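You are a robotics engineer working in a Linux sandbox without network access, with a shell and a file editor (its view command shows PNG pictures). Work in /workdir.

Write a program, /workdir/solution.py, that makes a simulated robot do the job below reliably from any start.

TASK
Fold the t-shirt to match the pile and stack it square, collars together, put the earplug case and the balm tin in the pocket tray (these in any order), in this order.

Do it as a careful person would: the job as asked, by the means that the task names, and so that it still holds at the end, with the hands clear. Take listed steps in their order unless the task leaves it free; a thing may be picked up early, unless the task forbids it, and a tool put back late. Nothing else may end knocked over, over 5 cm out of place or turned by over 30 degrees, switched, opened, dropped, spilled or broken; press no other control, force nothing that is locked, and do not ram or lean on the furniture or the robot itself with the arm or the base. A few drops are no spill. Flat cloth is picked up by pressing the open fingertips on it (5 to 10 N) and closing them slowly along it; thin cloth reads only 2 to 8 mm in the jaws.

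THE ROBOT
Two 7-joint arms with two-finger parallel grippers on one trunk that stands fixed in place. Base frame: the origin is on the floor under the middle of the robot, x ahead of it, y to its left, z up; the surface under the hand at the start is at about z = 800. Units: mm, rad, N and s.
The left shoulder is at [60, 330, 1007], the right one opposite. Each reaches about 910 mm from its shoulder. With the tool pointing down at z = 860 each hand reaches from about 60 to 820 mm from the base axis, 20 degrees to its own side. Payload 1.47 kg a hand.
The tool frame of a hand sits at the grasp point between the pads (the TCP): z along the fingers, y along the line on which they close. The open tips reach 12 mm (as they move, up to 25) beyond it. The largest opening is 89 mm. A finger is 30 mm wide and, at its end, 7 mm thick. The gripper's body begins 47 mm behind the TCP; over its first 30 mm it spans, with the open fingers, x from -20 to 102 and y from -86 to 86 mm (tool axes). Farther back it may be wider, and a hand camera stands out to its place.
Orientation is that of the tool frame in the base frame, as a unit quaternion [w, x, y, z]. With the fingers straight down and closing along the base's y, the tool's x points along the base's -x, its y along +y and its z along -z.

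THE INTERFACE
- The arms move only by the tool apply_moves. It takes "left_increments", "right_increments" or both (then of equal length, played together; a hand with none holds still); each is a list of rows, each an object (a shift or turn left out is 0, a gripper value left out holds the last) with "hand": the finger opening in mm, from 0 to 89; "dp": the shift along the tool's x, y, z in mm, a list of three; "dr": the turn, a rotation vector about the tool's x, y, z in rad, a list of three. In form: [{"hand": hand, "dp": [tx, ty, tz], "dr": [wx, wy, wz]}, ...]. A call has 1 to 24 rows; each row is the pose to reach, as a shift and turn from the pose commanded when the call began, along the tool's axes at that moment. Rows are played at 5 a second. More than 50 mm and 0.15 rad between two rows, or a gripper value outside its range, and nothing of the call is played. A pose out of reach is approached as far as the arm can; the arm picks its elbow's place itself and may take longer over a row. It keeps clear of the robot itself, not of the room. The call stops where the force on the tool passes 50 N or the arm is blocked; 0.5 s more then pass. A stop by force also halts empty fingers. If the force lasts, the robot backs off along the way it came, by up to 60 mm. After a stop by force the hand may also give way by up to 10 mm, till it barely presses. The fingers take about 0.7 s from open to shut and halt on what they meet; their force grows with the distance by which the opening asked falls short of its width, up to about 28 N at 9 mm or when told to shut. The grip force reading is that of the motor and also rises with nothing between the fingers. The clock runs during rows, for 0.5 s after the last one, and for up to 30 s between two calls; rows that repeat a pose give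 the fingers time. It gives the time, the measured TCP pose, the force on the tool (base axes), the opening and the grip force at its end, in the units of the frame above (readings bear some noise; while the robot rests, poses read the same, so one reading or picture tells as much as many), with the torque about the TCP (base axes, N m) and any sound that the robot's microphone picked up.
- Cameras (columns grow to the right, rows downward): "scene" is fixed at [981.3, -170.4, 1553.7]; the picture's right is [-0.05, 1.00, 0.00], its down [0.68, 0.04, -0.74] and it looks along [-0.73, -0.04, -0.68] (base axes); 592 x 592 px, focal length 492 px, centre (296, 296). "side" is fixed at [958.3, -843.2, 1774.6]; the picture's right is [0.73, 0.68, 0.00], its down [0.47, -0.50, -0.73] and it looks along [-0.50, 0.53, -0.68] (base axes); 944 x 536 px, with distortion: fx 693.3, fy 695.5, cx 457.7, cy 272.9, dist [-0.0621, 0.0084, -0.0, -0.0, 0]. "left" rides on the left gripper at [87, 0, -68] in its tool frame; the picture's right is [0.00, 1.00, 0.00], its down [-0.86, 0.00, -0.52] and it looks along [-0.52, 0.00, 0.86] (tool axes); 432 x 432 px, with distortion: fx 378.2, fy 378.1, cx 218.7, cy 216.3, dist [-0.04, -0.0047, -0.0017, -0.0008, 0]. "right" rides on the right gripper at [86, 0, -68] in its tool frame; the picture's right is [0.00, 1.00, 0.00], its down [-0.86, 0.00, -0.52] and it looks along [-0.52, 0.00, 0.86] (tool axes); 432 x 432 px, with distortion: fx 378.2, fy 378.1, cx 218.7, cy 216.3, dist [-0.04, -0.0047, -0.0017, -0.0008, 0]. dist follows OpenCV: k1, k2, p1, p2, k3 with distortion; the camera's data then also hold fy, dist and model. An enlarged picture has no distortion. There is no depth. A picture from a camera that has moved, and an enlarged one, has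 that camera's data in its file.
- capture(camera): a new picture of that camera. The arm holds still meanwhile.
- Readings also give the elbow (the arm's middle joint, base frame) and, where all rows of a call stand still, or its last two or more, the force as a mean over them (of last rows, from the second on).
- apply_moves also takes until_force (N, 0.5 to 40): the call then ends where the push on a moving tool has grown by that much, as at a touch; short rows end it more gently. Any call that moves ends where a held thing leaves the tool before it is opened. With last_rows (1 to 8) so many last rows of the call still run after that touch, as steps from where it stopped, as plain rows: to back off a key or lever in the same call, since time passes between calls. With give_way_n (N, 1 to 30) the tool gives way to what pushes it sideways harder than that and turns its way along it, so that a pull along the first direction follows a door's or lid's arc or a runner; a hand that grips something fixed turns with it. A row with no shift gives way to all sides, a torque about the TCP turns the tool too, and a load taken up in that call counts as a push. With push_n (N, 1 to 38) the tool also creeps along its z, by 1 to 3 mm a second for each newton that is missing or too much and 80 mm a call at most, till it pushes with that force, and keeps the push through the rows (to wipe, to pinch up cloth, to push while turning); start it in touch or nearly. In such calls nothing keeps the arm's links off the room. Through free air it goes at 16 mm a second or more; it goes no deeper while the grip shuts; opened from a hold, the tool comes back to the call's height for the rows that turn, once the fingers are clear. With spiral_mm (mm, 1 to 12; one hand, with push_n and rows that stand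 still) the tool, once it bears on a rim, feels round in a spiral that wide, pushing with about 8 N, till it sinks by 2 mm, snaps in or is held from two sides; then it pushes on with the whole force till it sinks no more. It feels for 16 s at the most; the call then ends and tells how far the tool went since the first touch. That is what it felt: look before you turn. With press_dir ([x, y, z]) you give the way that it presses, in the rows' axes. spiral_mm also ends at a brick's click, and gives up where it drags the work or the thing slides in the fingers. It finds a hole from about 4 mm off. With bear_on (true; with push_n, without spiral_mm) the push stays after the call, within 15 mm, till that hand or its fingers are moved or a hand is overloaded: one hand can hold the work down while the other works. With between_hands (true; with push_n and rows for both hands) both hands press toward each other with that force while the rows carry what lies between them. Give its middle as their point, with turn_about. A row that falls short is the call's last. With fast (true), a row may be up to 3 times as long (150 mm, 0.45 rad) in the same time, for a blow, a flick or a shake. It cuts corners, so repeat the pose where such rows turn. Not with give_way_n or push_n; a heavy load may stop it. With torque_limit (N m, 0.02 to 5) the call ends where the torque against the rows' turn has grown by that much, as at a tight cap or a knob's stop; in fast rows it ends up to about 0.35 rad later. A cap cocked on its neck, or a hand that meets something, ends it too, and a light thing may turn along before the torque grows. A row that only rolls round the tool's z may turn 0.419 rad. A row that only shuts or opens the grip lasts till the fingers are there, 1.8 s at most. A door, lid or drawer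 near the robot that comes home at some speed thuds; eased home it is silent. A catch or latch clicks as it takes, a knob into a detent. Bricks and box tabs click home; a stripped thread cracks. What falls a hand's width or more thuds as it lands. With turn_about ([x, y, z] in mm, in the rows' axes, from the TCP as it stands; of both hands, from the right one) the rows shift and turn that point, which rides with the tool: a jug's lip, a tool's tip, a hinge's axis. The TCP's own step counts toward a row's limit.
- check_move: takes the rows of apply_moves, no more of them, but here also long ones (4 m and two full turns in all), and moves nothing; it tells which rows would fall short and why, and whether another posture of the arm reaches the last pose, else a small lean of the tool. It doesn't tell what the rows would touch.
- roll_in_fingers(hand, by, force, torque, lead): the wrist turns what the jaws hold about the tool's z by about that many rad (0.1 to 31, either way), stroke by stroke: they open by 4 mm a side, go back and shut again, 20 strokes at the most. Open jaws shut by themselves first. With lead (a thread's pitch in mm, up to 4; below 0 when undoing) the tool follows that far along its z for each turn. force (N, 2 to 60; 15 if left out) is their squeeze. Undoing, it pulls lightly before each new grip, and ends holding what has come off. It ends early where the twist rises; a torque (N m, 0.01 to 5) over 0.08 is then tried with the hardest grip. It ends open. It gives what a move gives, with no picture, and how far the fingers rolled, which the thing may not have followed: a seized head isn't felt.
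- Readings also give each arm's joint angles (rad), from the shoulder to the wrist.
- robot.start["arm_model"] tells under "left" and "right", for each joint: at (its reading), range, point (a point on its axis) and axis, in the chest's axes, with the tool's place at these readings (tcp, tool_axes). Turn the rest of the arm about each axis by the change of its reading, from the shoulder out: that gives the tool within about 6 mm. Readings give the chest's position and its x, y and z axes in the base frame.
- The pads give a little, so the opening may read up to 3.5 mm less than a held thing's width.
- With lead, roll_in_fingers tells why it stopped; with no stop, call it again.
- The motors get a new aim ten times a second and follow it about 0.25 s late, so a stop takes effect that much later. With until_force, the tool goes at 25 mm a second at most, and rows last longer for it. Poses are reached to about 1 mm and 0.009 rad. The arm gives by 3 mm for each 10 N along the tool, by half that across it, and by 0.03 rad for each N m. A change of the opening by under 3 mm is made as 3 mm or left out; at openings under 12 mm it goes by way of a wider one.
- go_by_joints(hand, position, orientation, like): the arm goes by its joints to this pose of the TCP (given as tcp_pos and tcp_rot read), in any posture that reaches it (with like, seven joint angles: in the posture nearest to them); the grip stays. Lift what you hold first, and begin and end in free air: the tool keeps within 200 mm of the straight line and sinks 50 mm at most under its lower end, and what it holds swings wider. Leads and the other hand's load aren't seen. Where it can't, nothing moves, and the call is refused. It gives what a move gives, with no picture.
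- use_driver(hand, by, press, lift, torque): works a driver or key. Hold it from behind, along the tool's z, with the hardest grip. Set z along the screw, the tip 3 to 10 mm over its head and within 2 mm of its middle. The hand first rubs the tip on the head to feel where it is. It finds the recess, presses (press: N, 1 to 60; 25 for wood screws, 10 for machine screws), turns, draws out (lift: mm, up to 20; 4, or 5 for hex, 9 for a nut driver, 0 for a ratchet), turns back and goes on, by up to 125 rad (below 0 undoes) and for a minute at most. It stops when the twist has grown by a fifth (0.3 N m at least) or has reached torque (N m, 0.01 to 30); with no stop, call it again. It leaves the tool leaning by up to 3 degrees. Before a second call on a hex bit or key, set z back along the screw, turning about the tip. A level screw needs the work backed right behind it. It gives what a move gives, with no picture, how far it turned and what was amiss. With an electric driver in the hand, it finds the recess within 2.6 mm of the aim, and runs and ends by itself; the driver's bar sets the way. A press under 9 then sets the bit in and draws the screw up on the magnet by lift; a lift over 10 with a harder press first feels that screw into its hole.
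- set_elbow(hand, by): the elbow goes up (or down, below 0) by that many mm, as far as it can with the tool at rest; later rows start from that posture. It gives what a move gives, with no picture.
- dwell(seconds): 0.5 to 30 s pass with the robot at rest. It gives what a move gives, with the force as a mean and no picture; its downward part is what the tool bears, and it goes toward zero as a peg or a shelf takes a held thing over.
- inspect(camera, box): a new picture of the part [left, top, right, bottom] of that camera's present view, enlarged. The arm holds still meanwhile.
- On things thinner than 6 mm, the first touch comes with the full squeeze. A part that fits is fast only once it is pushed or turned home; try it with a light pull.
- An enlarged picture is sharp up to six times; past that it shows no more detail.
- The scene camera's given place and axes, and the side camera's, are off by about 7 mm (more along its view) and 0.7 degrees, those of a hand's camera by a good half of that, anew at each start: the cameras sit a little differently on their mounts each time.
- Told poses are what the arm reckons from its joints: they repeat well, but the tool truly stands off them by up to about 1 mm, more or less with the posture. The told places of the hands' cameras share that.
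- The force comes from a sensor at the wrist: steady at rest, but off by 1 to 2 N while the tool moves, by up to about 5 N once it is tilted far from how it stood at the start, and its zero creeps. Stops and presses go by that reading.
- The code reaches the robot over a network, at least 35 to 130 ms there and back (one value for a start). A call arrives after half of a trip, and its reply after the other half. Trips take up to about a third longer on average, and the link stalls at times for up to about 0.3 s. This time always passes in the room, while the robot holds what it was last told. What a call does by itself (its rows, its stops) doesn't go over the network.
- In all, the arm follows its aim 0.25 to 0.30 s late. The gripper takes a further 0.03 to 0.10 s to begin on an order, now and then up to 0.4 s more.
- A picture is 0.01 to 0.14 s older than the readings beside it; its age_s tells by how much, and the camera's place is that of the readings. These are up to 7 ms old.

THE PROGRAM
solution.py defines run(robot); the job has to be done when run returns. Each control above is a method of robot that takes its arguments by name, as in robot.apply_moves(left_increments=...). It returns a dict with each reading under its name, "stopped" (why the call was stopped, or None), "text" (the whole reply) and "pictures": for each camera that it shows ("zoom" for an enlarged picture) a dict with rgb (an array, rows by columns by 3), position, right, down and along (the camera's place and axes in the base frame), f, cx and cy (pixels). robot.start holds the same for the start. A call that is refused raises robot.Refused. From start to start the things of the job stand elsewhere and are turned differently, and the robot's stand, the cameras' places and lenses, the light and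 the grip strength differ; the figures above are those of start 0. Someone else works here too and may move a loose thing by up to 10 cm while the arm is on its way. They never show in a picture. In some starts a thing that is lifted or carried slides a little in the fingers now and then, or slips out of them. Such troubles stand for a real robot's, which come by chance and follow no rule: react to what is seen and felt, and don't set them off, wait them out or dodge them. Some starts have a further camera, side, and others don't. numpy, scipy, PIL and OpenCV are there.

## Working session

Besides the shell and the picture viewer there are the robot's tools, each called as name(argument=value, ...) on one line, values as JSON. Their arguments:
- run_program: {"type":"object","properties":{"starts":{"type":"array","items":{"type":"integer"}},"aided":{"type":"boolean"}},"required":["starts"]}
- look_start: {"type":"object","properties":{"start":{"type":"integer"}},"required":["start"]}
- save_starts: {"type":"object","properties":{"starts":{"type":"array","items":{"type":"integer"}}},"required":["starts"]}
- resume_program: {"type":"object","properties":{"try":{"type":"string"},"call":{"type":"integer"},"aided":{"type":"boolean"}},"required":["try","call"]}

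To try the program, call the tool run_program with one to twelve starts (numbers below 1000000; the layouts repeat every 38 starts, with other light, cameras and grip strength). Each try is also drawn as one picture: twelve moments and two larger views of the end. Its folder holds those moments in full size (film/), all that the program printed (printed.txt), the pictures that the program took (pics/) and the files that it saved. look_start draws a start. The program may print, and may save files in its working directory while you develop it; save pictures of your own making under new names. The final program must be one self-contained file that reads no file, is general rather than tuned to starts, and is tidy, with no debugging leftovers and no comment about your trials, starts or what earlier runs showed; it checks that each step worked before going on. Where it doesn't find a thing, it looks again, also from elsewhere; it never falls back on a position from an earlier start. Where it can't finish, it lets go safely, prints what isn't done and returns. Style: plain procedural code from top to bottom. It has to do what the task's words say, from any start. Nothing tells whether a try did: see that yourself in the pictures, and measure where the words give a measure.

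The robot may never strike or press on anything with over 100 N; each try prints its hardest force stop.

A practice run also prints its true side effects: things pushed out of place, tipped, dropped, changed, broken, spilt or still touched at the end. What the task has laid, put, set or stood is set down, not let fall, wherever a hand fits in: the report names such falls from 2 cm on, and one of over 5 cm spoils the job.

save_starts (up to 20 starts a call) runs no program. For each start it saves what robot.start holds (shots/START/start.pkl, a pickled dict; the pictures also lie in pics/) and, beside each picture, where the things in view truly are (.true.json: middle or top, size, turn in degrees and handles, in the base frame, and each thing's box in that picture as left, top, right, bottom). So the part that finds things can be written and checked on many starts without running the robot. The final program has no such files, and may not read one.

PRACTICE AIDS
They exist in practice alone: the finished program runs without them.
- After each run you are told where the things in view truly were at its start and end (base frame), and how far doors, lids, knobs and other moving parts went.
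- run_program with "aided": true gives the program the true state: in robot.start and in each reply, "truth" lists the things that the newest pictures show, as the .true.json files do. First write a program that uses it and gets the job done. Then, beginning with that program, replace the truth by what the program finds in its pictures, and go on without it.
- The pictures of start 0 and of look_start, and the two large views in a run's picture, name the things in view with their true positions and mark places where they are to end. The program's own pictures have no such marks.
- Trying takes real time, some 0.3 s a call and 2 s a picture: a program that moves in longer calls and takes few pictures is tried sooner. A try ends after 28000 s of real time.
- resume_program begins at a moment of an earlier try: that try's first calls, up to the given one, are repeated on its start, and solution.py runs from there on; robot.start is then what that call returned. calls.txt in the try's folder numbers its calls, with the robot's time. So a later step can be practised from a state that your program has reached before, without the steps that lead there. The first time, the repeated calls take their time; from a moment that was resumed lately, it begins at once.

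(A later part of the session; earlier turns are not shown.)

```bash
cd /workdir; cat my/core.py
```

```text
import cv2
import numpy as np
from scipy.spatial.transform import Rotation, Slerp

HANDS = ('left', 'right')
S = {}            # the robot, its latest readings and the commanded poses
TABLE = 800.0
REACH = 628.0     # how far from its shoulder a wrist is let go


class Trouble(Exception):
    """A step did not work out."""


# ---------------------------------------------------------------- geometry

def way(deg):
    return np.array([np.cos(np.radians(deg)), np.sin(np.radians(deg))])


def heading(v):
    return np.degrees(np.arctan2(v[1], v[0]))


def wrap(deg):
    return (deg + 180) % 360 - 180


def on(pose, s, t):
    """The point s ahead of a pose (xy, heading) and t to its left."""
    return pose[0] + s * way(pose[1]) + t * way(pose[1] + 90)


def within(pose, xy):
    return (xy - pose[0]) @ np.array([way(pose[1]), way(pose[1] + 90)]).T


def at(xy, z):
    return np.array([xy[0], xy[1], z], float)


def spin(axis, deg):
    axis = np.asarray(axis, float)
    return cv2.Rodrigues(axis / np.linalg.norm(axis) * np.radians(deg))[0]


def tool(yaw, pitch=0.0):
    """Fingers down with the camera on the side `yaw`; `pitch` leans them toward that side."""
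    return spin([0, 0, 1], yaw) @ spin([0, 1, 0], -pitch) @ np.diag([1.0, -1.0, -1.0])


def angle_between(A, B):
    return Rotation.from_matrix(A.T @ B).magnitude()


def tip(gap):
    """How far the fingertips stand beyond the TCP."""
    return np.sqrt(55 ** 2 - (gap / 2 - 9) ** 2) - 30


# ---------------------------------------------------------------- the arms

def load_arms(start):
    C, c = np.array(start['chest axes']).T, np.array(start['chest position'])
    S['arm'] = {}
    for h, m in start['arm_model'].items():
        axes = np.array(m['axis']) @ C.T
        S['arm'][h] = dict(q=np.array(m['at']), limits=np.array(m['range']),
                           points=np.array(m['point']) @ C.T + c,
                           axes=axes / np.linalg.norm(axes, axis=1)[:, None],
                           p=C @ m['tcp'] + c, R=C @ np.array(m['tool_axes']).T)


def shoulder(h):
    return np.array([60.0, 330.0 if h == 'left' else -330.0, 1007.0])


def forward(h, q):
    m, R, t, points, axes = S['arm'][h], np.eye(3), np.zeros(3), [], []
    for i in range(7):
        points.append(R @ m['points'][i] + t)
        axes.append(R @ m['axes'][i])
        turn = cv2.Rodrigues(m['axes'][i] * (q[i] - m['q'][i]))[0]
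        t, R = t + R @ (m['points'][i] - turn @ m['points'][i]), R @ turn
    return R @ m['p'] + t, R @ m['R'], np.array(points), np.array(axes)


def plain_posture(h, p, R, out):
    """Joint angles for a pose, with the wrist unwound and the elbow up or swung out by `out` rad."""
    limits, found = S['arm'][h]['limits'], []
    azimuth = np.radians(heading(p - 247 * R[:, 2] - shoulder(h))) * (-1 if h == 'left' else 1)
    for roll in (0, -2, 2):
        rest = np.array([azimuth - out, 0.2 + 0.4 * abs(out), out, 1.4, 0, 1.5, roll])
        q = rest.copy()
        for k in range(60):
            pq, Rq, points, axes = forward(h, q)
            error = np.r_[(p - pq) / 300, Rotation.from_matrix(R @ Rq.T).as_rotvec()]
            J = np.r_[np.cross(axes, pq - points).T / 300, axes.T]
            inverse = J.T @ np.linalg.inv(J @ J.T + 2e-3 * np.eye(6))
            dq = inverse @ error + (0.3 * (np.eye(7) - inverse @ J) @ (rest - q) if k < 45 else 0)
            q = np.clip(q + dq * min(1, 0.4 / (np.abs(dq).max() + 1e-9)), limits[:, 0] + 0.05, limits[:, 1] - 0.05)
        found.append((1000 * np.abs(error).max() + 0.2 * abs(q[6]) + abs(q[2] - out) + abs(q[4]), q.tolist()))
    return min(found)[1]


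def stretch(h, p, R):
    """Distance of the wrist from the shoulder that a pose needs."""
    w = np.asarray(p) - 247 * R[:, 2] - shoulder(h)
    along = w @ R[:, 2]
    return np.hypot(along, np.sqrt(max(w @ w - along ** 2, 0)) - 76)


def lean(h, p, R):
    """R, leaned outward by as much as it takes to reach p."""
    if stretch(h, p, R) <= REACH:
        return R
    out = np.asarray(p) - shoulder(h)
    axis = np.cross(R[:, 2], out)
    low, high = 0.0, max(np.degrees(np.arccos(R[:, 2] @ out / np.linalg.norm(out))) - 17, 0.0)
    for _ in range(10):
        mid = (low + high) / 2
        low, high = (low, mid) if stretch(h, p, spin(axis, mid) @ R) <= REACH else (mid, high)
    return spin(axis, high) @ R


def note(reply, resync=False):
    """Keep a reply's readings; follow them where the arm is not where it was sent."""
    S['now'] = reply
    for h in HANDS:
        p, q = np.array(reply[h + '_tcp_pos'], float), reply[h + '_tcp_rot']
        R = Rotation.from_quat([q[1], q[2], q[3], q[0]]).as_matrix()
        if resync or np.linalg.norm(S[h][0] - p) > 9 or angle_between(S[h][1], R) > 0.06:
            S[h] = (p, R)
    return reply


def gap(h):
    return S['now'][h + '_finger_gap']


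def force(h):
    return np.array(S['now'][h + '_force'], float)


def between(a, b, t):
    return a[0] + (b[0] - a[0]) * t, Slerp([0, 1], Rotation.from_matrix([a[1], b[1]]))(t).as_matrix()


def rows_needed(a, b, step, turn):
    return max(1, int(np.ceil(max(np.linalg.norm(b[0] - a[0]) / step, angle_between(a[1], b[1]) / turn))))


def play(paths, **options):
    """Send paths (hand: list of (position, rotation, opening)), adding rows where a step is too long."""
    count, k = len(next(iter(paths.values()))), 0
    while k < count:
        rows, last = {h: [] for h in paths}, {h: S[h] for h in paths}
        for _ in range(24):
            n = max(rows_needed(last[h], paths[h][k], 49, 0.147) for h in paths)
            for h, path in paths.items():
                last[h] = between(last[h], path[k], 1 / n)
                row = {'dp': (S[h][1].T @ (last[h][0] - S[h][0])).tolist(),
                       'dr': Rotation.from_matrix(S[h][1].T @ last[h][1]).as_rotvec().tolist()}
                if path[k][2] is not None:
                    row['hand'] = float(path[k][2])
                rows[h].append(row)
            k += n == 1
            if k == count:
                break
        reply = S['robot'].apply_moves(**{h + '_increments': rows[h] for h in paths}, **options)
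        S.update(last)
        note(reply, bool(reply['stopped']))
        trace(reply)
        if reply['stopped']:
            break
        if any(np.linalg.norm(S[h][0] - last[h][0]) > 25 for h in paths) and 'push_n' not in options:
            reply['stopped'] = 'a pose is out of reach'
            break
    return reply


def route(step=45, **hands):
    """Rows through waypoints (position, rotation[, opening]); None keeps what was there."""
    hands = {h: w if isinstance(w, list) else [w] for h, w in hands.items()}
    here, paths = {h: S[h] for h in hands}, {h: [] for h in hands}
    for k in range(max(map(len, hands.values()))):
        goal = {}
        for h, waypoints in hands.items():
            p, R, opening = (*waypoints[min(k, len(waypoints) - 1)], None)[:3]
            p = here[h][0] if p is None else np.array(p, float)
            goal[h] = (p, lean(h, p, here[h][1] if R is None else R), opening)
        n = max(rows_needed(here[h], goal[h], step, 0.135) for h in hands)
        for h in hands:
            for i in range(n):
                p, R = between(here[h], goal[h], (i + 1) / n)
                paths[h].append((p, lean(h, p, R), goal[h][2]))
            here[h] = goal[h]
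    return paths


def eased(paths):
    """The paths averaged over a second, which is how long hanging cloth takes to swing to and fro."""
    out = {}
    for h, path in paths.items():
        path = [(*S[h], None)] * 4 + path + path[-1:] * 4
        points = [np.mean([row[0] for row in path[k - 2:k + 3]], axis=0) for k in range(2, len(path) - 2)]
        out[h] = [(p, lean(h, p, row[1]), row[2]) for p, row in zip(points, path[2:])]
    return out


def move(step=45, **hands):
    return play(route(step, **hands))


def carry(step=45, ease=False, **hands):
    """A move that has to run to its end."""
    paths = route(step, **hands)
    reply = play(eased(paths) if ease else paths)
    if reply['stopped']:
        raise Trouble(reply['stopped'])


def swing_to(h, p, R, out=0.0):
    """Go to a pose by the joints, into a known posture."""
    p = np.array(p, float)
    R = lean(h, p, R)
    x, y, z, w = Rotation.from_matrix(R).as_quat()
    for _ in range(2):
        try:
            return note(S['robot'].go_by_joints(hand=h, position=p.tolist(), orientation=[w, x, y, z],
                                                like=plain_posture(h, p, R, out)), True)
        except S['robot'].Refused as e:
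            log('refused', e)
            move(**{h: (p, None)})
    return move(**{h: (p, R)})


def closing(pose, opening, steps=4):
    """Rows that shut the jaws slowly while the fingertips stay at their depth."""
    p, R = pose
    gaps = list(np.linspace(opening, 0, steps + 1)[1:]) + [0, 0]
    return [(p - R[:, 2] * (tip(g) - tip(opening)) + R[:, 0] * 0.6 * (-1) ** k, R, g) for k, g in enumerate(gaps)]


def fingers_on(xy, z, R, opening):
    """Where the TCP is when the fingertips touch the height z at xy."""
    return at(xy, z + 15 * abs(R[2, 0]) + (opening / 2 + 7) * abs(R[2, 1])) - R[:, 2] * tip(opening)


def pinch(opening=60, press=8, **spots):
    """Pinch up flat cloth; spots are hand=(xy, height of the cloth, yaw, least pitch)."""
    pose = {}
    for h, (xy, z, yaw, least) in sorted(spots.items(), reverse=True):
        for pitch in range(least, 62, 2):
            R = tool(yaw, pitch)
            pose[h] = (fingers_on(xy, z, R, opening), R)
            if stretch(h, *pose[h]) <= REACH:
                break
        log('pinch', h, xy, z, 'yaw %.0f pitch %.0f' % (yaw, pitch))
        if len(spots) == 2:
            swing_to(h, at(xy + ([0, 140] if h == 'left' else [-20, -100]), 1080), R, 0.7)
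    carry(**{h: [(p + [0, 0, 90], R, opening), (p + [0, 0, 22], R)] for h, (p, R) in pose.items()})
    free = {h: force(h)[2] for h in pose}
    carry(12, **pose)
    for _ in range(4):
        missing = {h: press - (force(h)[2] - free[h]) for h in pose}
        log('missing', missing)
        pose = {h: (p - [0, 0, np.clip(0.35 * missing[h], -6, 3)], R) for h, (p, R) in pose.items()}
        if max(missing.values()) < press - 2.5:
            break
        carry(**pose)
    play({h: [(*pose[h], None)] + closing(pose[h], opening) for h in pose})
    for h in pose:
        if gap(h) < 1.0:
            raise Trouble('the pinch took no cloth')


def let_go(*hands, opening=45, back=70):
    """Open the jaws and draw the fingers off the cloth."""
    paths = {}
    for h in hands:
        p, R = S[h]
        points = [p + [0, 0, 1 + k] for k in range(3)] + [p - R[:, 2] * back * t + [0, 0, 3 + 20 * t] for t in (0.25, 0.6, 1)]
        paths[h] = [(q, lean(h, q, R), opening) for q in points]
    play(paths)


# ---------------------------------------------------------------- pictures

CELL = 2.0
GRID = np.stack(np.meshgrid(np.arange(50, 1150, CELL), np.arange(-1200, 450, CELL), indexing='ij'), -1)


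def project(cam, points):
    d = np.asarray(points, float) - cam['position']
    depth = np.maximum(d @ cam['along'], 1e-3)
    x, y = d @ cam['right'] / depth, d @ cam['down'] / depth
    if cam.get('dist') is not None:
        k1, k2, p1, p2, k3 = cam['dist']
        r = np.minimum(x * x + y * y, 1.5)
        s = 1 + r * (k1 + r * (k2 + r * k3))
        x, y = x * s + 2 * p1 * x * y + p2 * (r + 2 * x * x), y * s + p1 * (r + 2 * y * y) + 2 * p2 * x * y
    return np.stack([cam['f'] * x + cam['cx'] - 0.5, cam.get('fy', cam['f']) * y + cam['cy'] - 0.5], -1)


def rays(cam, pixels):
    K = np.array([[cam['f'], 0, cam['cx'] - 0.5], [0, cam.get('fy', cam['f']), cam['cy'] - 0.5], [0, 0, 1]])
    dist = np.array(cam['dist'] if cam.get('dist') is not None else [0.0] * 5, float)
    xy = cv2.undistortPoints(np.asarray(pixels, float).reshape(-1, 1, 2), K, dist).reshape(-1, 2)
    return xy[:, :1] * cam['right'] + xy[:, 1:] * cam['down'] + cam['along']


def ground(cam, pixel, z):
    ray = rays(cam, pixel)[0]
    return (cam['position'] + ray * (z - cam['position'][2]) / ray[2])[:2]


def triangulate(cams, pixels):
    """The point that the pixels show, and by how many pixels they disagree."""
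    A, b = np.zeros((3, 3)), np.zeros(3)
    for cam, pixel in zip(cams, pixels):
        ray = rays(cam, pixel)[0]
        across = np.eye(3) - np.outer(ray, ray) / (ray @ ray)
        A, b = A + across, b + across @ cam['position']
    point = np.linalg.lstsq(A, b, rcond=None)[0]
    return point, max(np.linalg.norm(project(cam, point) - pixel) for cam, pixel in zip(cams, pixels))


def is_blue(rgb):
    r, g, b = np.moveaxis(rgb.astype(np.float32), -1, 0)
    return (b - r > 0.06 * (b + r) + 2) & (b > g)


def unhidden(cam):
    """The pixels of a hand camera that the open fingers leave free."""
    free = np.ones(cam['rgb'].shape[:2], np.uint8)
    free[:3] = free[-3:] = free[:, :3] = free[:, -3:] = 0
    finger = np.array([[0, 268], [48, 268], [104, 345], [92, 432], [0, 432]])
    cv2.fillPoly(free, [finger, finger * [-1, 1] + [432, 0]], 0)
    return free


def look_down(xy, height=640, yaw=None, h='right'):
    """A picture from straight above xy, or from as near to that as the arm gets."""
    out = np.asarray(xy) - shoulder(h)[:2]
    yaw = np.clip(heading(out), -60, 60) if yaw is None else yaw
    for short in range(0, 500, 20):
        R = tool(yaw, 31 + np.degrees(np.arctan2(short, height)))
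        p = at(xy - short * way(yaw), TABLE + height) - R @ [87, 0, -68]
        if stretch(h, p, R) <= REACH:
            break
    move(**{h: (p, R, 89)})
    if np.abs(np.array(S['now'][h + '_joint angles']) - plain_posture(h, p, R, 0)).max() > 0.7:
        swing_to(h, p, R)
    return photo(h)


def plan_view(cams, z):
    """The pictures laid on the plane at height z: colours, and 1 for cloth, 0 for none, -1 for unseen."""
    points = np.dstack([GRID, np.full(GRID.shape[:2], z)])
    rgb, best = np.zeros(points.shape, np.uint8), np.full(GRID.shape[:2], np.inf)
    for cam in cams:
        uv = project(cam, points).astype(np.float32)
        off = np.linalg.norm(GRID - cam['position'][:2], axis=-1)
        use = (cv2.remap(unhidden(cam), uv, None, cv2.INTER_NEAREST) > 0) & (off < best)
        rgb[use] = cv2.remap(cam['rgb'], uv, None, cv2.INTER_LINEAR)[use]
        best[use] = off[use]
    cloth = cv2.morphologyEx(is_blue(cv2.blur(rgb, (2, 2))).astype(np.uint8), cv2.MORPH_OPEN, np.ones((3, 3), np.uint8))
    for outline in cv2.findContours(cloth, cv2.RETR_LIST, cv2.CHAIN_APPROX_SIMPLE)[0]:
        if cv2.contourArea(outline) * CELL ** 2 < 12000:
            cv2.drawContours(cloth, [outline], -1, 1, -1)
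    return rgb, np.where(np.isfinite(best), cloth.astype(np.int8), -1)


def sample(view, xy):
    i = np.clip(np.rint((xy - GRID[0, 0]) / CELL).astype(int), 0, np.array(GRID.shape[:2]) - 1)
    return view[i[..., 0], i[..., 1]]


def rim(cloth, origin, outward, across, near, far):
    """For each offset `across` (to the left of `outward`): how far out the cloth ends, or nan."""
    steps = np.arange(near, far, 1.0)
    seen = sample(cloth, origin + across[:, None, None] * way(outward + 90) + steps[None, :, None] * way(outward))
    end = np.argmax(seen != 1, axis=1)
    return np.where((end > 0) & (seen[np.arange(len(across)), end] == 0), steps[end] - 0.5, np.nan)


def edge(cloth, origin, outward, span, near, far):
    """The straight edge that ends the cloth that way: a point on it, its normal and the share that fits."""
    across = np.linspace(*span, 31)
    depth = rim(cloth, origin, outward, across, near, far)
    best = np.zeros(len(across), bool)
    for i in range(len(across)):
        for j in range(i + 6, len(across)):
            slope = (depth[j] - depth[i]) / (across[j] - across[i])
            fits = np.abs(depth[i] + slope * (across - across[i]) - depth) < 4
            if abs(slope) < 0.45 and fits.sum() > best.sum():
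                best = fits
    if best.sum() < 6:
        raise Trouble('an edge of the cloth is not in sight')
    slope, offset = np.polyfit(across[best], depth[best], 1)
    middle = across[best].mean()
    point = origin + middle * way(outward + 90) + (offset + slope * middle) * way(outward)
    return point, outward - np.degrees(np.arctan(slope)), best.mean()


def meet(a, b):
    normals = np.array([way(a[1]), way(b[1])])
    return np.linalg.solve(normals, [normals[0] @ a[0], normals[1] @ b[0]])
```

```bash
cd /workdir; cat my/dev.py my/things.py
```

```text
import os, pickle, time
np.set_printoptions(precision=0, suppress=True, linewidth=200)
DRILL = {0:(737,-40),1:(737,-90),2:(687,-40),3:(787,10),4:(787,-40),5:(787,10),6:(737,-140),7:(787,-90),8:(837,-190),9:(837,-40),10:(737,-190),11:(787,-190),12:(687,-40),13:(837,-190),14:(737,10),15:(837,-40),16:(787,-40),17:(737,-90),18:(787,-190),19:(787,-190),20:(737,-90),21:(737,-40),22:(837,-190),23:(687,-40),24:(787,-140),25:(787,-140),26:(787,-40),27:(687,10),28:(787,-140),29:(737,-140),30:(837,-90),31:(687,-40),32:(737,-140),33:(787,-40),34:(737,-140),35:(787,-40),36:(787,-140),37:(787,-190)}
D = {'n': 0, 't0': time.time(), 'calls': 0}
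def start_no(): return int(os.getcwd().split('start')[-1])
def log(*a):
    with open('log.txt', 'a') as f: print('[%.0f %.1f]' % (time.time() - D['t0'], S['now']['time'] if 'now' in S else 0), *a, file=f)
def trace(r):
    extra = [l.strip()[:160] for l in r['text'].split('\n') if 'reach' in l or 'sound' in l or 'short' in l]
    log('   ', *['%s%s F%s g%.1f' % (h[0], np.array(r[h + '_tcp_pos']), np.array(r[h + '_force']), r[h + '_finger_gap']) for h in HANDS], r['stopped'] or '', *extra)
def keep(r, key, name):
    cam = {k: (np.asarray(v, float) if k in ('position', 'right', 'down', 'along') else v) for k, v in r['pictures'][key].items()}
    cam['cx'], cam['cy'] = np.array([cam['cx'], cam['cy']]) + S.get('skew', {}).get(name, 0)
    D['n'] += 1; D['truth'] = r.get('truth')
    d = dict(cam, truth=r.get('truth'), readings={k: v for k, v in S['now'].items() if k not in ('pictures', 'arm_model')})
    pickle.dump(d, open('p%02d_%s_%s.pkl' % (D['n'], D.get('tag', ''), name), 'wb'))
    return cam
def photo(camera): return keep(S['robot'].capture(camera=camera), camera, camera)
def zoom(camera, box): return keep(S['robot'].inspect(camera=camera, box=[int(b) for b in box]), 'zoom', 'z' + camera)
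def truth(name='blue crew t-shirt'):
    for t in D.get('truth') or []:
        if t['name'] == name: return t
def shirt(cam=None):
    if cam: photo(cam)
    for c in ('scene', 'left', 'right'):
        if truth() is None: photo(c)
    t = truth(); log('truth', {k: t[k] for k in ('centre', 'own_corners', 'neck', 'lies_open', 'top_z')}); return t
def stage(tag): D['tag'] = tag; log('=====', tag)
def begin(robot):
    S['skew'] = {}
    S['robot'] = robot; note(robot.start, True); load_arms(robot.start); D['truth'] = robot.start.get('truth')
def true_pile():
    t = sorted([(x['centre'][2], x['centre'][:2], x['yaw']) for x in D['truth'] or [] if 'folded' in x['name']])
    if t: log('SLABS', [(np.array(a[1]) - S['origin'], wrap(a[2] + 90)) for a in t])
    return (np.array(t[-1][1]), wrap(t[-1][2] + 90)) if t and t[-1][0] > 822 else None
def versus(name, value, true):
    log('VS', name, value, 'err', None if true is None or value is None else np.array(value) - np.array(true)[:len(value)])
def tshirt(key):
    t = truth()
    return None if t is None else np.array(t[key])

# ---------------------------------------------------------------- the small things and the table

THINGS = {        # range of hue, least saturation, height of the top, length, width
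    'tray': ((32, 56), 0.6, 825, 130, 100),
    'case': ((8, 31), 0.65, 818, 50, 36),
    'tin': ((85, 160), 0.22, 819, 46, 46)}


def find(name, cam):
    """A thing's middle and the heading of its long side, or None."""
    (low, high), least, z, length, width = THINGS[name]
    hue, saturation, value = np.moveaxis(cv2.cvtColor(cv2.blur(plan_view([cam], z)[0], (2, 2)), cv2.COLOR_RGB2HSV), -1, 0)
    mask = ((hue >= low / 2) & (hue <= high / 2) & (saturation > 255 * least) & (value > 25)).astype(np.uint8)
    mask = cv2.morphologyEx(cv2.morphologyEx(mask, cv2.MORPH_OPEN, np.ones((2, 2), np.uint8)), cv2.MORPH_CLOSE, np.ones((4, 4), np.uint8), anchor=(2, 2))
    best, found = 20, None
    for outline in cv2.findContours(mask, cv2.RETR_EXTERNAL, cv2.CHAIN_APPROX_NONE)[0]:
        middle, (a, b), angle = cv2.minAreaRect(GRID[outline[:, 0, 1], outline[:, 0, 0]].astype(np.float32))
        misfit = max(abs(max(a, b) - length), abs(min(a, b) - width))
        if misfit < best and cv2.contourArea(outline) * CELL ** 2 > 0.6 * a * b:
            best, found = misfit, (np.array(middle), angle + 90 * (b > a))
    return found


def table_corner(cam, tray):
    """The table's near left corner: where the brightness first drops, going outward from the tray."""
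    rgb = plan_view([cam], TABLE)[0]
    gray = np.where(rgb.any(-1) & np.any(np.abs(within(tray, GRID)) > [76, 61], axis=-1), rgb.mean(-1), np.nan)
    corner, steps = tray[0].copy(), np.arange(50, 300, CELL)
    for axis, outward, span in ((1, 90, (-220, 30)), (0, 180, (0, 170))):
        across = np.arange(*span, 4.0)
        seen = sample(gray, corner + across[:, None, None] * way(outward + 90) + steps[None, :, None] * way(outward))
        drop = np.ma.median(np.ma.masked_invalid(1 - seen[:, 4:] / seen[:, :-4]), axis=0).filled(0)
        if drop.max() < 0.14:
            return None
        first = np.argmax(drop > 0.14)
        corner[axis] += way(outward)[axis] * steps[first + 2 + np.argmax(drop[first:first + 4])]
    return corner


def sight(name, h, near):
    """Look for a thing from above where it should be, then from places around."""
    for offset, height in (([0, 0], 430), ([0, 0], 580), ([70, -120], 580), ([0, 120], 580), ([150, 0], 580)):
        cam = look_down(near + offset, height, None, h)
        pose = find(name, cam)
        if pose:
            return cam, pose
    raise Trouble('the %s is not in sight' % name)


def true_up(h, tray):
    """Measure how a hand's camera sits askew, by looking at the tray from two sides."""
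    for _ in range(2):
        places, slopes = [], []
        for side in (50, -50):
            cam = look_down(tray[0], 400, heading(tray[0] - shoulder(h)[:2]) + side, h)
            tray = find('tray', cam) or sight('tray', h, tray[0])[1]
            pixel = project(cam, at(tray[0], 825))
            places.append(tray[0])
            slopes.append(np.array([ground(cam, pixel + step, 825) - tray[0] for step in np.eye(2)]).T)
        skew = np.linalg.solve(slopes[0] - slopes[1], places[0] - places[1])
        log('skew', h, skew.round(1).tolist(), 'tray', tray[0] - slopes[1] @ skew)
        if np.linalg.norm(skew) < 16:
            S['skew'][h] = skew
            return tray[0] - slopes[1] @ skew, tray[1]
    return tray


def room(points, things):
    """How far the points stay from the things."""
    return min([np.linalg.norm(np.maximum(np.abs(within(pose, np.array(points))) - np.array(THINGS[name][3:]) / 2, 0), axis=-1).min()
                for name, pose in things.items()] + [100])


def in_tray(name, seen):
    return np.all(np.abs(within(seen['tray'], seen[name][0])) < np.array([62, 47]) - THINGS[name][4] / 2 + 6)


def grasp_for(name, seen):
    """The yaw and the width at which the fingers have the most room around a thing."""
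    (xy, angle), (length, width) = seen[name], THINGS[name][3:]
    others = {other: pose for other, pose in seen.items() if other != name}
    if name == 'tin':
        choices = [(yaw, width) for yaw in range(-135, 30, 15)]
    else:
        choices = [((angle + 150) % 180 - 150, width), ((angle + 240) % 180 - 150, length)]

    def merit(choice):
        fingers = [on((xy, choice[0]), s, t * (choice[1] / 2 + 14)) for s in (-15, 0, 15) for t in (-1, 1)]
        return min(room(fingers, others), 9) - abs(choice[0] + 90) / 100
    return max(choices, key=merit)


def set_down(xy, R, floor):
    """Lower what the left hand holds; True if it came to rest at the floor's height."""
    carry(25, left=(at(xy, 864), R))
    reply = play(route(5, left=(at(xy, floor + 19), R)), until_force=3)
    return S['left'][0][2] < floor + 39 or 'force' not in str(reply['stopped'])


def put_away(name):
    """Bring a thing into the tray with the left hand."""
    stage('put' + name)
    for _ in range(6):
        cam = look_down((S['seen'][name][0] + S['seen']['tray'][0]) / 2, 400, -80, 'left')
        seen = S['seen'] = {other: find(other, cam) or sight(other, 'left', pose[0])[1] for other, pose in S['seen'].items()}
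        log('seen', seen, [(t['name'], t.get('centre', t.get('top'))) for t in D['truth'] or [] if 'shirt' not in t['name']])
        if in_tray(name, seen):
            return
        yaw, width = grasp_for(name, seen)
        xy, R = seen[name][0], tool(yaw)
        carry(left=(at(xy, 900), R, width + 18))
        now = find(name, photo('left'))
        log('hover', now and now[0] - xy)
        if not now or np.linalg.norm(now[0] - xy) > 9:
            continue
        xy = (xy + now[0]) / 2
        carry(left=(at(xy, 858), R))
        if play(route(8, left=(at(xy, 827), R)), until_force=6)['stopped'] and S['left'][0][2] > 834:
            carry(left=(at(xy, 900), R))
            continue
        play({'left': [(*S['left'], width - 9)] * 3})
        tray = (seen['tray'][0], (seen['tray'][1] + 180) % 180 - 180)
        other = 'tin' if name == 'case' else 'case'
        end = -np.sign(within(tray, seen[other][0])[0]) if in_tray(other, seen) else np.sign(within(tray, xy)[0] - within(tray, seen[other][0])[0])
        try:
            if abs(gap('left') - width) < 7:
                carry(20, left=(at(xy, 864), R))
                if not set_down(on(tray, 29 * end, 0), tool(tray[1]), 804):
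                    carry(20, left=(at(S['left'][0], 868), None))
                    set_down(xy, R, TABLE)
        except Trouble as e:
            log('slip', e)
        play({'left': [(*S['left'], width + 14)] * 3})
        carry(left=(at(S['left'][0], 930), None))
    raise Trouble('the %s did not get into the tray' % name)
```

```bash
cd /workdir; cat my/f1.py
```

```text
# ---------------------------------------------------------------- the pile

PILE_TOP = 839.0
SPINE = -183.0    # where the cross fold lies, along the pile from its middle
LEFT_REST = ([380, 300, 1120], tool(-30, 15), 89)


def T(u, v): return S['origin'] + [u, v]
def trail(motion, deg): return spin(at(way(motion + 90), 0), deg)
def holding(xy, z, R): return at(xy, z) - 18 * R[:, 2], R
def far(h, xy): return np.linalg.norm(xy - shoulder(h)[:2])


def emblem(cams, z, near, radius=130):
    rgb, cloth = plan_view(cams, z)
    r, g, b = np.moveaxis(rgb.astype(np.float32), -1, 0)
    inside = (cv2.erode((cloth == 1).astype(np.uint8), np.ones((9, 9), np.uint8)) > 0) & (np.linalg.norm(GRID - near, axis=-1) < radius)
    if not inside.any(): return None
    printed = inside & (r > 1.6 * np.median(r[inside]) + 20)
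    peak, words = printed & (b < 0.72 * r), printed & (b > 0.85 * r)
    if peak.sum() < 25 or words.sum() < 100: return None
    p, w = GRID[peak].mean(0), GRID[words]
    axis = np.linalg.eigh(np.cov(w.T))[1][:, 0]
    th = heading(axis * np.sign(axis @ (p - w.mean(0)))) + 0.5
    return on((p, th), 21, 1.5), th


def see_pile(h, near, yaw=None, z=PILE_TOP - 1, height=470):
    for offset, rise in (([-35, 0], 0), ([-35, -90], 100), ([-35, 90], 100)):
        e = emblem([look_down(near + offset, height + rise, yaw, h)], z, near, 220); t = true_pile()
        log('pile vision', e, 'err', e and t and (within(t, e[0]), round(e[1] - t[1], 1)))
        if e: return e
    raise Trouble('the pile is not in sight')


def margin(pile):
    o = S['origin']
    corner, start = on(pile, -148, -122), on(pile, 192, 214)
    return min(868 - far('left', corner), 845 - far('left', start), 385 - (start - o)[0], 0.6 * (corner[0] - 345),
               *[(on(pile, -186, t) - o)[0] + 15 for t in (-143, 143)], -35 - (on(pile, 40, 143) - o)[1])


def work_place(home):
    places = [(T(u, v), th) for th in range(-6, 16, 3) for u in range(170, 290, 4) for v in range(-300, -150, 4)]
    return max(places, key=lambda p: min(margin(p), 35) - 0.3 * abs(p[1] - home[1]) + 0.01 * (S['origin'] - p[0])[1])


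def survey():
    stage('survey')
    swing_to('right', [400, -520, 1150], tool(0, 10))
    swing_to('left', [380, 150, 1200], tool(-10, 25))
    tray = true_up('left', sight('tray', 'left', np.array([380.0, 60]))[1])
    for offset in ([40, 20], [0, 60], [60, -20]):
        cam = look_down(tray[0] + offset, 540, 0, 'left')
        tray = find('tray', cam) or tray
        corner = table_corner(cam, tray)
        if corner is not None: break
    else: raise Trouble("the table's corner is not in sight")
    S['origin'] = corner - [0, 252]
    versus('origin', S['origin'], np.array(DRILL[start_no() % 38]) - [480., 0])
    S['seen'] = {name: find(name, cam) or sight(name, 'left', tray[0] + [100, -30])[1] for name in THINGS}
    versus('tray', tray[0], truth('pocket tray') and truth('pocket tray')['top'])
    swing_to('left', [330, 480, 1150], tool(-40, 30))
    true_up('right', tray)
    return see_pile('right', see_pile('right', T(250, -660), height=600)[0])


def slide(h, pile, goal, spot, push=24):
    turn, shift = goal[1] - pile[1], goal[0] - pile[0]
    detour = np.sqrt(max((9 * turn) ** 2 - shift @ shift, 0)) / 2
    side = way(heading(shift) + 90); side = side * np.sign(side @ way(-30))
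    stops = [pile, ((pile[0] + goal[0]) / 2 + detour * side, pile[1] + turn / 2), goal]
    last = goal[0] - stops[1][0]; stops[2] = (goal[0] + 7 * way(heading(last)), goal[1])
    spots = [on(p, *spot) for p in stops]
    yaw = heading(spots[0] - shoulder(h)[:2])
    for pitch in range(0, 56, 3):
        poses = [(fingers_on(xy, PILE_TOP + 3, R, 89), R) for xy, R in zip(spots, [tool(yaw + p[1] - pile[1], pitch) for p in stops])]
        if max(stretch(h, *p) for p in poses) < REACH - 5: break
    carry(**{h: [(poses[0][0] + [0, 0, 110], poses[0][1], 89), poses[0]]})
    def down(): return (S[h][1].T @ [0, 0, -1]).tolist()
    play({h: [(*S[h], None)] * 5}, push_n=push, press_dir=down()); note(S['now'], True)
    sink = S[h][0][2] - poses[0][0][2]; log('sink %.0f' % sink)
    reply = play(route(24, **{h: [(p + [0, 0, sink], R) for p, R in poses[1:]]}), push_n=push, press_dir=down()); note(S['now'], True)
    if reply['stopped']: raise Trouble(reply['stopped'])
    carry(**{h: (S[h][0] + [0, 0, 110], None)})


def fetch(home, goal, P):
    stage('fetch')
    stop = (np.array([(goal[0][0] + home[0][0]) / 2, T(0, -335)[1]]), (goal[1] + home[1]) / 2)
    slide('right', home, stop, (-70, -10), P['push'])
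    pile = see_pile('right', stop[0] + [0, 40], 0); log('slide err', within(stop, pile[0]), '%.1f' % (pile[1] - stop[1]))
    return pile


def take_heap(pile):
    stage('heap')
    c = on(pile, -60, 215)
    for _ in range(3):
        near, beside = c, np.abs(within(pile, GRID))
        heap = (plan_view([look_down(near, 470, 30)], 850)[1] == 1) & ((beside[..., 0] > 200) | (beside[..., 1] > 150)) & (np.linalg.norm(GRID - near, axis=-1) < 240)
        if not heap.any(): raise Trouble('the shirt is not in sight')
        c = GRID[heap].mean(0) - [4, 14]
        if np.linalg.norm(c - near) < 60: break
    versus('heap %d' % (heap.sum() * 4), c, tshirt('centre'))
    g = at(c, 890)
    carry(right=(at(c, 1010), tool(90), 60))
    play({'right': route(right=(g, tool(90)))['right'] + closing((g, tool(90)), 60)})
    if gap('right') < 1: raise Trouble('no heap')
    carry(ease=True, right=[(at(c, 1050), None), (at(c, 1290), tool(28)), ([430, -540, 1350], tool(28))])


def place_pile(pile, goal, P):
    stage('place')
    for k in range(4):
        if k:
            pile = see_pile('left', goal[0] + [0, 15], heading(goal[0] - shoulder('left')[:2]), height=420)
        else:
            swing_to('left', at(pile[0] + [-90, 200], 1090), tool(-50, 30))
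        log('pile off', within(goal, pile[0]), '%.1f' % (pile[1] - goal[1]), 'margin %.0f of %.0f' % (margin(pile), margin(goal)))
        if margin(pile) > min(margin(goal) - 9, 6) or k == 3: return pile
        spot = max([(s, t) for s in range(-110, -19, 15) for t in range(20, 96, 15)], key=lambda x: -np.hypot(*x) - 5 * max(far('left', on(pile, *x)) - 800, 0))
        slide('left', pile, goal, spot, P['push'])


def hanging_corner(cam):
    blue = cv2.morphologyEx((is_blue(cv2.blur(cam['rgb'], (3, 3))) & (unhidden(cam) > 0)).astype(np.uint8), cv2.MORPH_OPEN, np.ones((3, 3), np.uint8))
    label = cv2.connectedComponents(blue)[1]
    top = label[4][label[4] > 0]
    if len(top) < 30: return np.zeros(2)
    pixels = np.argwhere(label == np.bincount(top).argmax())[:, ::-1]
    return pixels[np.argmax(pixels @ [0.4, 1])]


def air_grab():
    stage('air')
    swing_to('left', [420, 60, 1080], tool(-80, 70), 0.5)
    M = np.array([430., -400, 1350]); g = M + [-15, 75, -390]; R = tool(-80, 87); z = R[:, 2]
    carry(left=(g + [0, 260, 60], R, 89))
    carry(ease=True, right=(M, tool(28)))
    cams = []
    for dx in (-45, 45):
        carry(left=(g - 135 * z + [dx, 0, -15], R)); cams.append(photo('left'))
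    corner, doubt = triangulate(cams, [hanging_corner(cam) for cam in cams])
    t = shirt()['own_corners'][3]; versus('cuff %.1f' % doubt, corner + [28, 5, 9], t); log('corner rel M', corner - M)
    if np.linalg.norm(corner + [28, 5, 9] - t) > 25: corner = np.array(t) - [28, 5, 9]; log('FALLBACK')
    R = tool(-80, 75); z = R[:, 2]
    g = corner + [24, 2, 22]
    play({'left': route(30, left=[(g - 80 * z, R), (g, R)])['left'] + closing((g, R), 89)})
    if gap('left') < 1: raise Trouble('air grab missed')


def second_cuff(pile, P):
    stage('layB')
    a, b, A0, A1 = (pile[0] + x for x in ((-140, -350), (190, -35), (-170, 0), (60, 250))); yaw = -20
    l = S['left'][0]
    carry(left=[(l + [0, 110, 150], None), (at(A0, 1230), tool(-80, 70)), (at((A0 + A1) / 2, 1150), tool(-80, 60)), (at(A1, 1110), tool(-80, 50))],
          right=[(None, None), (at(a, 1225), tool(yaw)), (at((a + b) / 2, 1030), tool(yaw)), (at(b, 915), tool(yaw))])
    let_go('right', opening=70, back=90)
    cam = look_down(pile[0] + [-30, -250], 450, 0)
    pts = GRID[plan_view([cam], TABLE + 4)[1] == 1]
    pts = pts[(within(pile, pts)[:, 1] < -205) & (np.linalg.norm(pts - pile[0] - [0, -280], axis=1) < 220)]
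    t = np.array(shirt()['own_corners'][2][:2]); true_pile(); log('B truth rel pile', within(pile, t))
    p = pts[np.argmax(pts @ way(-100))] if len(pts) else t
    versus('cuff2', p, t)
    if np.linalg.norm(p - t) > 45: p = t; log('FALLBACK')
    pts = GRID[plan_view([cam], TABLE + 4)[1] == 1]; pts = pts[np.linalg.norm(pts - p, axis=1) < 50]
    inward = heading(pts.mean(0) - p) if len(pts) else 60
    pinch(60, right=(p + 24 * way(inward), TABLE + 3, np.clip(inward, 20, 110), 0))


def lay_by_cuffs(pile, P):
    stage('spread')
    th, end, off = pile[1], P['end'], -80
    def go(*w):
        return {h: [(at(on(pile, s, off + k * half), z), tool(th + (-90 if k > 0 else 75), pitch[k < 0])) for s, z, half, *pitch in w] for h, k in (('left', 1), ('right', -1))}
    s0 = max(end - 480, (215 - on(pile, 0, off + 300)[0]) / way(th)[0])
    first = go((s0 + 120, 1350, 280, 50, 40))
    carry(left=[(None, None)] + first['left'], right=[(S['right'][0] + [0, 0, 120], None)] + first['right'])
    carry(20, **go((s0 + 120, 1350, 315, 50, 40)))
    play(route(6, **go((s0 + 120, 1350, 370, 50, 40))), until_force=3)
    half = np.linalg.norm(S['left'][0] - S['right'][0]) / 2 - 6
    log('half', half, 's0', s0); photo('scene')
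    if half < 320: raise Trouble('cuffs too near')
    stage('lay1')
    carry(**go((s0, 1340, half, 50, 40), (s0, min(1330, PILE_TOP + 0.93 * (end - s0)), half, 50, 40), (end - 120, 965, half, 60, 15), (end, 895, half, 60, 5)))
    let_go('left', 'right')
    move(left=[(S['left'][0] + [-60, 60, 30], None), LEFT_REST], right=[(S['right'][0] + [-30, 0, 80], None), (at(on(pile, 50, -150), 1250), tool(20, 30), 89)])
    return on(pile, end, off), th


def measure_flat(pile, chord):
    cams = [look_down(on(chord, -130, 0), 640, pile[1])]
    t = shirt(); true_pile(); log('neck rel chord', within(chord, np.array(t['neck'][:2])))
    e = emblem(cams, PILE_TOP + 3, on(chord, -30, 0), 170)
    low, high = plan_view(cams, TABLE + 3)[1], plan_view(cams, PILE_TOP)[1]
    R = edge(low, on(chord, -190, 0), pile[1] - 90, (-70, 70), 120, 330)
    L = edge(high, on(chord, -190, 0), pile[1] + 90, (-70, 70), 120, 330)
    th = (R[1] + L[1]) / 2
    middle = (on((R[0], th), within((R[0], th), chord[0])[0], within((R[0], th), L[0])[1] / 2), th)
    fold = np.nanmedian(rim(low, middle[0], th, np.linspace(-150, -80, 8), -80, 150))
    log('flat R', within(chord, R[0]), '%.1f' % (R[1] + 90 - pile[1]), 'L', within(chord, L[0]), '%.1f' % (L[1] - 90 - pile[1]), 'fold %.0f' % fold,
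        'emblem', e and (within(middle, e[0]), round(e[1] - pile[1], 1)))
    spine = (on(e, SPINE, 0) if e else on(middle, fold - 210, 0), th + 180)
    l, r = meet(L, spine), meet(R, spine)
    inset = max(33, within(pile, l)[1] - 126)
    return l - inset * way(th + 90), r + inset * way(th + 90), th, 238 - inset


def cross_fold(pile, l, r, th, half, P):
    stage('lay2')
    pinch(60, left=(l, PILE_TOP + 3, th - 90, 15), right=(r, TABLE + 3, th - 90, 0))
    def go(*w):
        return {h: [holding(on(pose, s, k * half), z, trail(pose[1] + 180, tilt) @ tool(pose[1] - 90, 15 * (k > 0))) for pose, s, z, half, tilt in w]
                for h, k in (('left', 1), ('right', -1))}
    here = ((l + r) / 2, th); flat = np.linalg.norm(l - r) / 2
    carry(ease=True, **go((here, 0, 920, flat + 3, 0), (here, 40, 1120, half - 4, 0), (pile, SPINE + 330, 1235, half - 4, 0)))
    play(route(3, **go((pile, SPINE + 330, 1235, half + 20, 0))), until_force=2)
    taut = np.linalg.norm(S['left'][0] + 18 * S['left'][1][:, 2] - S['right'][0] - 18 * S['right'][1][:, 2]) / 2; log('flat half %.0f meant %.0f taut half %.0f' % (flat, half, taut))
    half = taut - 6
    shirt('left')
    t = P['tilt']
    carry(**go((pile, SPINE + 372, 1225, half, 0), (pile, SPINE + 350, 1182, half, 0), (pile, SPINE + 200, 1032, half, t / 2), (pile, SPINE + 60, 905, half, t), (pile, SPINE + 2, 852, half, t)))
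    let_go('left', 'right')
    clear_view(pile)
    return pile


def clear_view(pile):
    move(left=[(S['left'][0] + [20, 20, 70], None), ([400, 160, 1080], tool(-60, 20), 89)], right=[(S['right'][0] + [0, 0, 70], None), (at(on(pile, 60, -100), 1150), None)])
    swing_to('right', at(on(pile, -30, -40), 1230), tool(0, 30))


def measure_top(pile, z, height=560):
    cam = look_down(on(pile, -30, 0), height, 0)
    t = shirt(); true_pile(); log('rel pile', [within(pile, np.array(c[:2])) for c in t['own_corners'] + [t['neck']]], 'corners', [within(pile, np.array(c[:2])) for c in t.get('corners', [])])
    e = emblem([cam], z, pile[0], 150)
    log('TOP emblem', e and (within(pile, e[0]), round(e[1] - pile[1], 1)))
    return e


def tuck(pile, k, P):
    stage('tuckL' if k > 0 else 'tuckR')
    th, s = pile[1], {'left': SPINE + P['near'], 'right': SPINE + 290}
    hand = {'left': (th - 90, 42), 'right': (th + 90, 0)}
    pinch(P['open'], P['press'], **{h: (on(pile, s[h], k * P['inset']), PILE_TOP + 7, *hand[h]) for h in HANDS})
    R = {h: S[h][1] for h in HANDS}
    def go(*w):
        return {h: [holding(on(pile, s[h], k * (P['inset'] - inward)), PILE_TOP + 12 + up, R[h]) for inward, up in w] for h in HANDS}
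    if P['path'] == 1: out, back = [(20, 70), (100, 180), (215, 240)], [(125, 110), (70, 55), (0, 12)]
    else: out, back = [(20, 70), (90, 190), (170, 240)], [(165, 170), (115, 85), (60, 40), (0, 12)]
    carry(30, True, **go(*out)); shirt('scene')
    carry(25, **go(*back))
    let_go('left', 'right', opening=P['open'])
    clear_view(pile)
    return measure_top(pile, PILE_TOP + 14)


def shove(pile, goal, most=260):
    ds, dt = within(pile, goal[0]); turn = wrap(goal[1] - pile[1])
    share = min(1, most / np.hypot(ds, dt))
    normal, depth, span = (-90, 143, 125) if -dt > ds else (0, 186, 85)
    slant = np.clip(wrap(heading([ds, dt]) - normal), -20, 20); length = share * (np.array([ds, dt]) @ way(normal + slant))
    arm = 200 ** 2 * np.radians(turn * share) / length
    across = np.clip(-arm - depth * np.tan(np.radians(slant)), -span, span)
    turn = np.degrees((-across - depth * np.tan(np.radians(slant))) * length / 200 ** 2)
    start = (pile[0], pile[1] + normal); end = (pile[0] + length * way(start[1] + slant), start[1] + turn)
    def fingers(across): return [on(start, -depth - s, across + t) for s in (0, 20, 42) for t in (-52, -44, 44, 52)]
    across += max(range(-40, 41, 5), key=lambda d: min(room(fingers(across + d), S['seen']), 6) - abs(d) / 100)
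    log('shove', 'len %.0f slant %.0f turn %.1f across %.0f room %.0f' % (length, slant, turn, across, room(fingers(across), S['seen'])))
    def pose(frame, back, z):
        R = tool(frame[1], 18)
        return fingers_on(on(frame, -depth - 15 - back, across), z, R, 89), R
    p, R = pose(start, 14, TABLE + 6)
    swing_to('right', p + [0, 0, 170], R)
    carry(right=[(p + [0, 0, 90], R, 89), (p, R)])
    carry(6, right=pose(start, -4, TABLE + 6))
    carry(22, right=pose(end, 0, TABLE + 6))
    carry(right=[pose(end, 14, TABLE + 12), pose(end, 20, TABLE + 150)])
    return end[0], end[1] - normal


def push_home(pile, home, top):
    stage('home')
    move(left=LEFT_REST)
    offset = (within(top, pile[0]), pile[1] - top[1]) if top else None
    for k in range(5):
        ds, dt = within(pile, home[0])
        if max(ds, -dt) < 9: break
        d = home[0] - pile[0]
        goal = (home[0] + ([-4, 25] if -dt > 120 else [0, 0]), home[1])
        guess = shove(pile, goal)
        e = emblem([look_down(on(guess, -30, 0), 480)], PILE_TOP + 14, guess[0], 200); t = true_pile()
        pile = (on(e, *offset[0]), e[1] + offset[1]) if e and offset else t or guess
        log('shove err', within(guess, pile[0]), '%.1f' % (pile[1] - guess[1]), 'home off', pile[0] - home[0], '%.1f' % (pile[1] - home[1]), 'vs truth', t and within(t, pile[0]))
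    shirt()
    move(right=(at(pile[0] + [-40, 260], 960), tool(-80, 55), 89)); photo('right')
    move(right=([400, -520, 1150], tool(0, 10)))


BASE = dict(end=130, push=24, tilt=15, near=35, inset=122, open=45, path=1, press=8)
VAR = {76: dict(), 77: dict(path=2), 78: dict(open=30, near=28), 81: dict(open=30, near=28, path=2), 82: dict(open=60, near=42), 84: dict(open=60, near=42, path=2),
       85: dict(press=12), 86: dict(path=2, press=12), 87: dict(open=30, near=28, press=12), 103: dict(open=30, near=28, path=2, press=12), 80: dict(open=60, near=42, press=12), 83: dict(open=60, near=42, path=2, press=12)}
def run(robot):
    begin(robot); k = start_no(); P = {**BASE, **VAR.get(k, {})}; log(k, P)
    try:
        home = survey()
        goal = work_place(home); log('home', home[0] - S['origin'], '%.1f' % home[1], 'goal', goal[0] - S['origin'], goal[1], 'margin %.0f' % margin(goal))
        pile = fetch(home, goal, P)
        take_heap(pile)
        pile = place_pile(pile, goal, P)
        air_grab()
        second_cuff(pile, P)
        chord = lay_by_cuffs(pile, P)
        pile = cross_fold(pile, *measure_flat(pile, chord), P)
        top = measure_top(pile, PILE_TOP + 6, 620)
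        for side in (1, -1):
            try: top = tuck(pile, side, P)
            except Trouble as e:
                log('TROUBLE', e); let_go('left', 'right'); clear_view(pile); top = measure_top(pile, PILE_TOP + 14)
        try: push_home(pile, home, top)
        except Trouble as e:
            log('TROUBLE', e); move(right=[(S['right'][0] + [0, 0, 150], None), ([400, -520, 1150], tool(0, 10))])
        put_away('tin'); put_away('case')
    except (Trouble, robot.Refused) as e:
        log('TROUBLE', e); photo('scene'); photo('left'); photo('right')
    except Exception:
        import traceback; log(traceback.format_exc())
    raise SystemExit
```

```bash
cd /workdir; ls runs/011_start38 | head -60; cat my/e5.py; grep -n "jp" my/e*.py | head -20
```

```text
calls.txt
film
film.png
log.txt
p01_heap_scene.pkl
p02_heap_right.pkl
p03_air_left.pkl
p04_air_left.pkl
p05_layB_right.pkl
p06_spread_scene.pkl
p07_lay1_right.pkl
p08_lay1_right.pkl
p09_lay2_scene.pkl
p10_lay2_right.pkl
p11_lay2_right.pkl
p12_jp_scene.pkl
p13_jp_scene.pkl
p14_drag_right.pkl
p15_drag_right.pkl
p16_drag_scene.pkl
p17_drag_right.pkl
p18_drag_scene.pkl
p19_drag_right.pkl
pics
printed.txt
solution.py

def T(u, v): return S['origin'] + [u, v]
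def slabs(c):
    look_down(c, 520)
    t = sorted([(x['centre'][2], x['centre'][:2], x['yaw']) for x in D['truth'] if 'folded' in x['name']]); log('SLABS', t)
    return np.array(t[-1][1]), t[-1][2] + 90
def run(robot):
    begin(robot); k = start_no(); V = k // 38; S['origin'] = np.array(DRILL[k % 38]) - [480., 0]
    try:
        move(left=([380, 300, 1120], tool(-30, 15), 89))
        swing_to('right', [480, -500, 1100], tool(0, 10))
        c, th = slabs(T(251, -685))
        if V == 1:
            for N, d in ((3, 180), (10, 0), (25, 180)):
                R = tool(-90); p = fingers_on(c, 842, R, 89)
                carry(right=[(p + [0, 0, 60], R, 89), (p, R)]); log('press', N)
                play({'right': [(p, R, None)] * 8}, push_n=N); note(S['now'], True); p = S['right'][0]
                play(route(8, right=(p + at(40 * way(d), 0), R)), push_n=N); note(S['now'], True)
                move(right=(S['right'][0] + [0, 0, 60], None)); c, th = slabs(c)
        if V == 2:
            for depth in (2, 12):
                corner = c - 175 * way(th) - 137 * way(th + 90); R = tool(th + 45); p = at(corner + depth * way(th + 45), 828)
                carry(right=[(p + [0, 0, 90], R, 85), (p, R)]); log('clamp', depth)
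                play({'right': [(p + [0, 0, .6 * (-1) ** i], R, g) for i, g in enumerate([70, 60, 50, 40, 30, 20, 10, 0, 0, 0])]}); photo('right')
                move(10, right=(p + at(30 * way(th - 135), 0), R)); move(right=[(None, None, 85)] * 3 + [(S['right'][0] + [0, 0, 90], None)]); c, th = slabs(c)
        if V == 3:
            for slant, turn in ((-15, 0), (-28, 0), (0, -15)):
                R = tool(th); a = c - 205 * way(th); p = at(a, 818)
                carry(right=[(p + [0, 0, 90], R, 89), (p, R)]); log('push', slant, turn)
                carry(20, right=[(at(a + 15 * way(th), 818), R), (at(a + 15 * way(th) + 50 * way(th + slant), 818), tool(th + turn))])
                log('tcp', S['right'][0]); move(right=[(S['right'][0] - at(15 * way(th), 0), None), (S['right'][0] + [-15, 0, 90], None)]); c, th = slabs(c)
            move(right=(at(c - 330 * way(th), 900), tool(th - 20, 50))); photo('right')
    except (Trouble, robot.Refused) as e: log('TROUBLE', e)
    except Exception:
        import traceback; log(traceback.format_exc())
    raise SystemExit
my/e4.py:123:    stage('jp')
```

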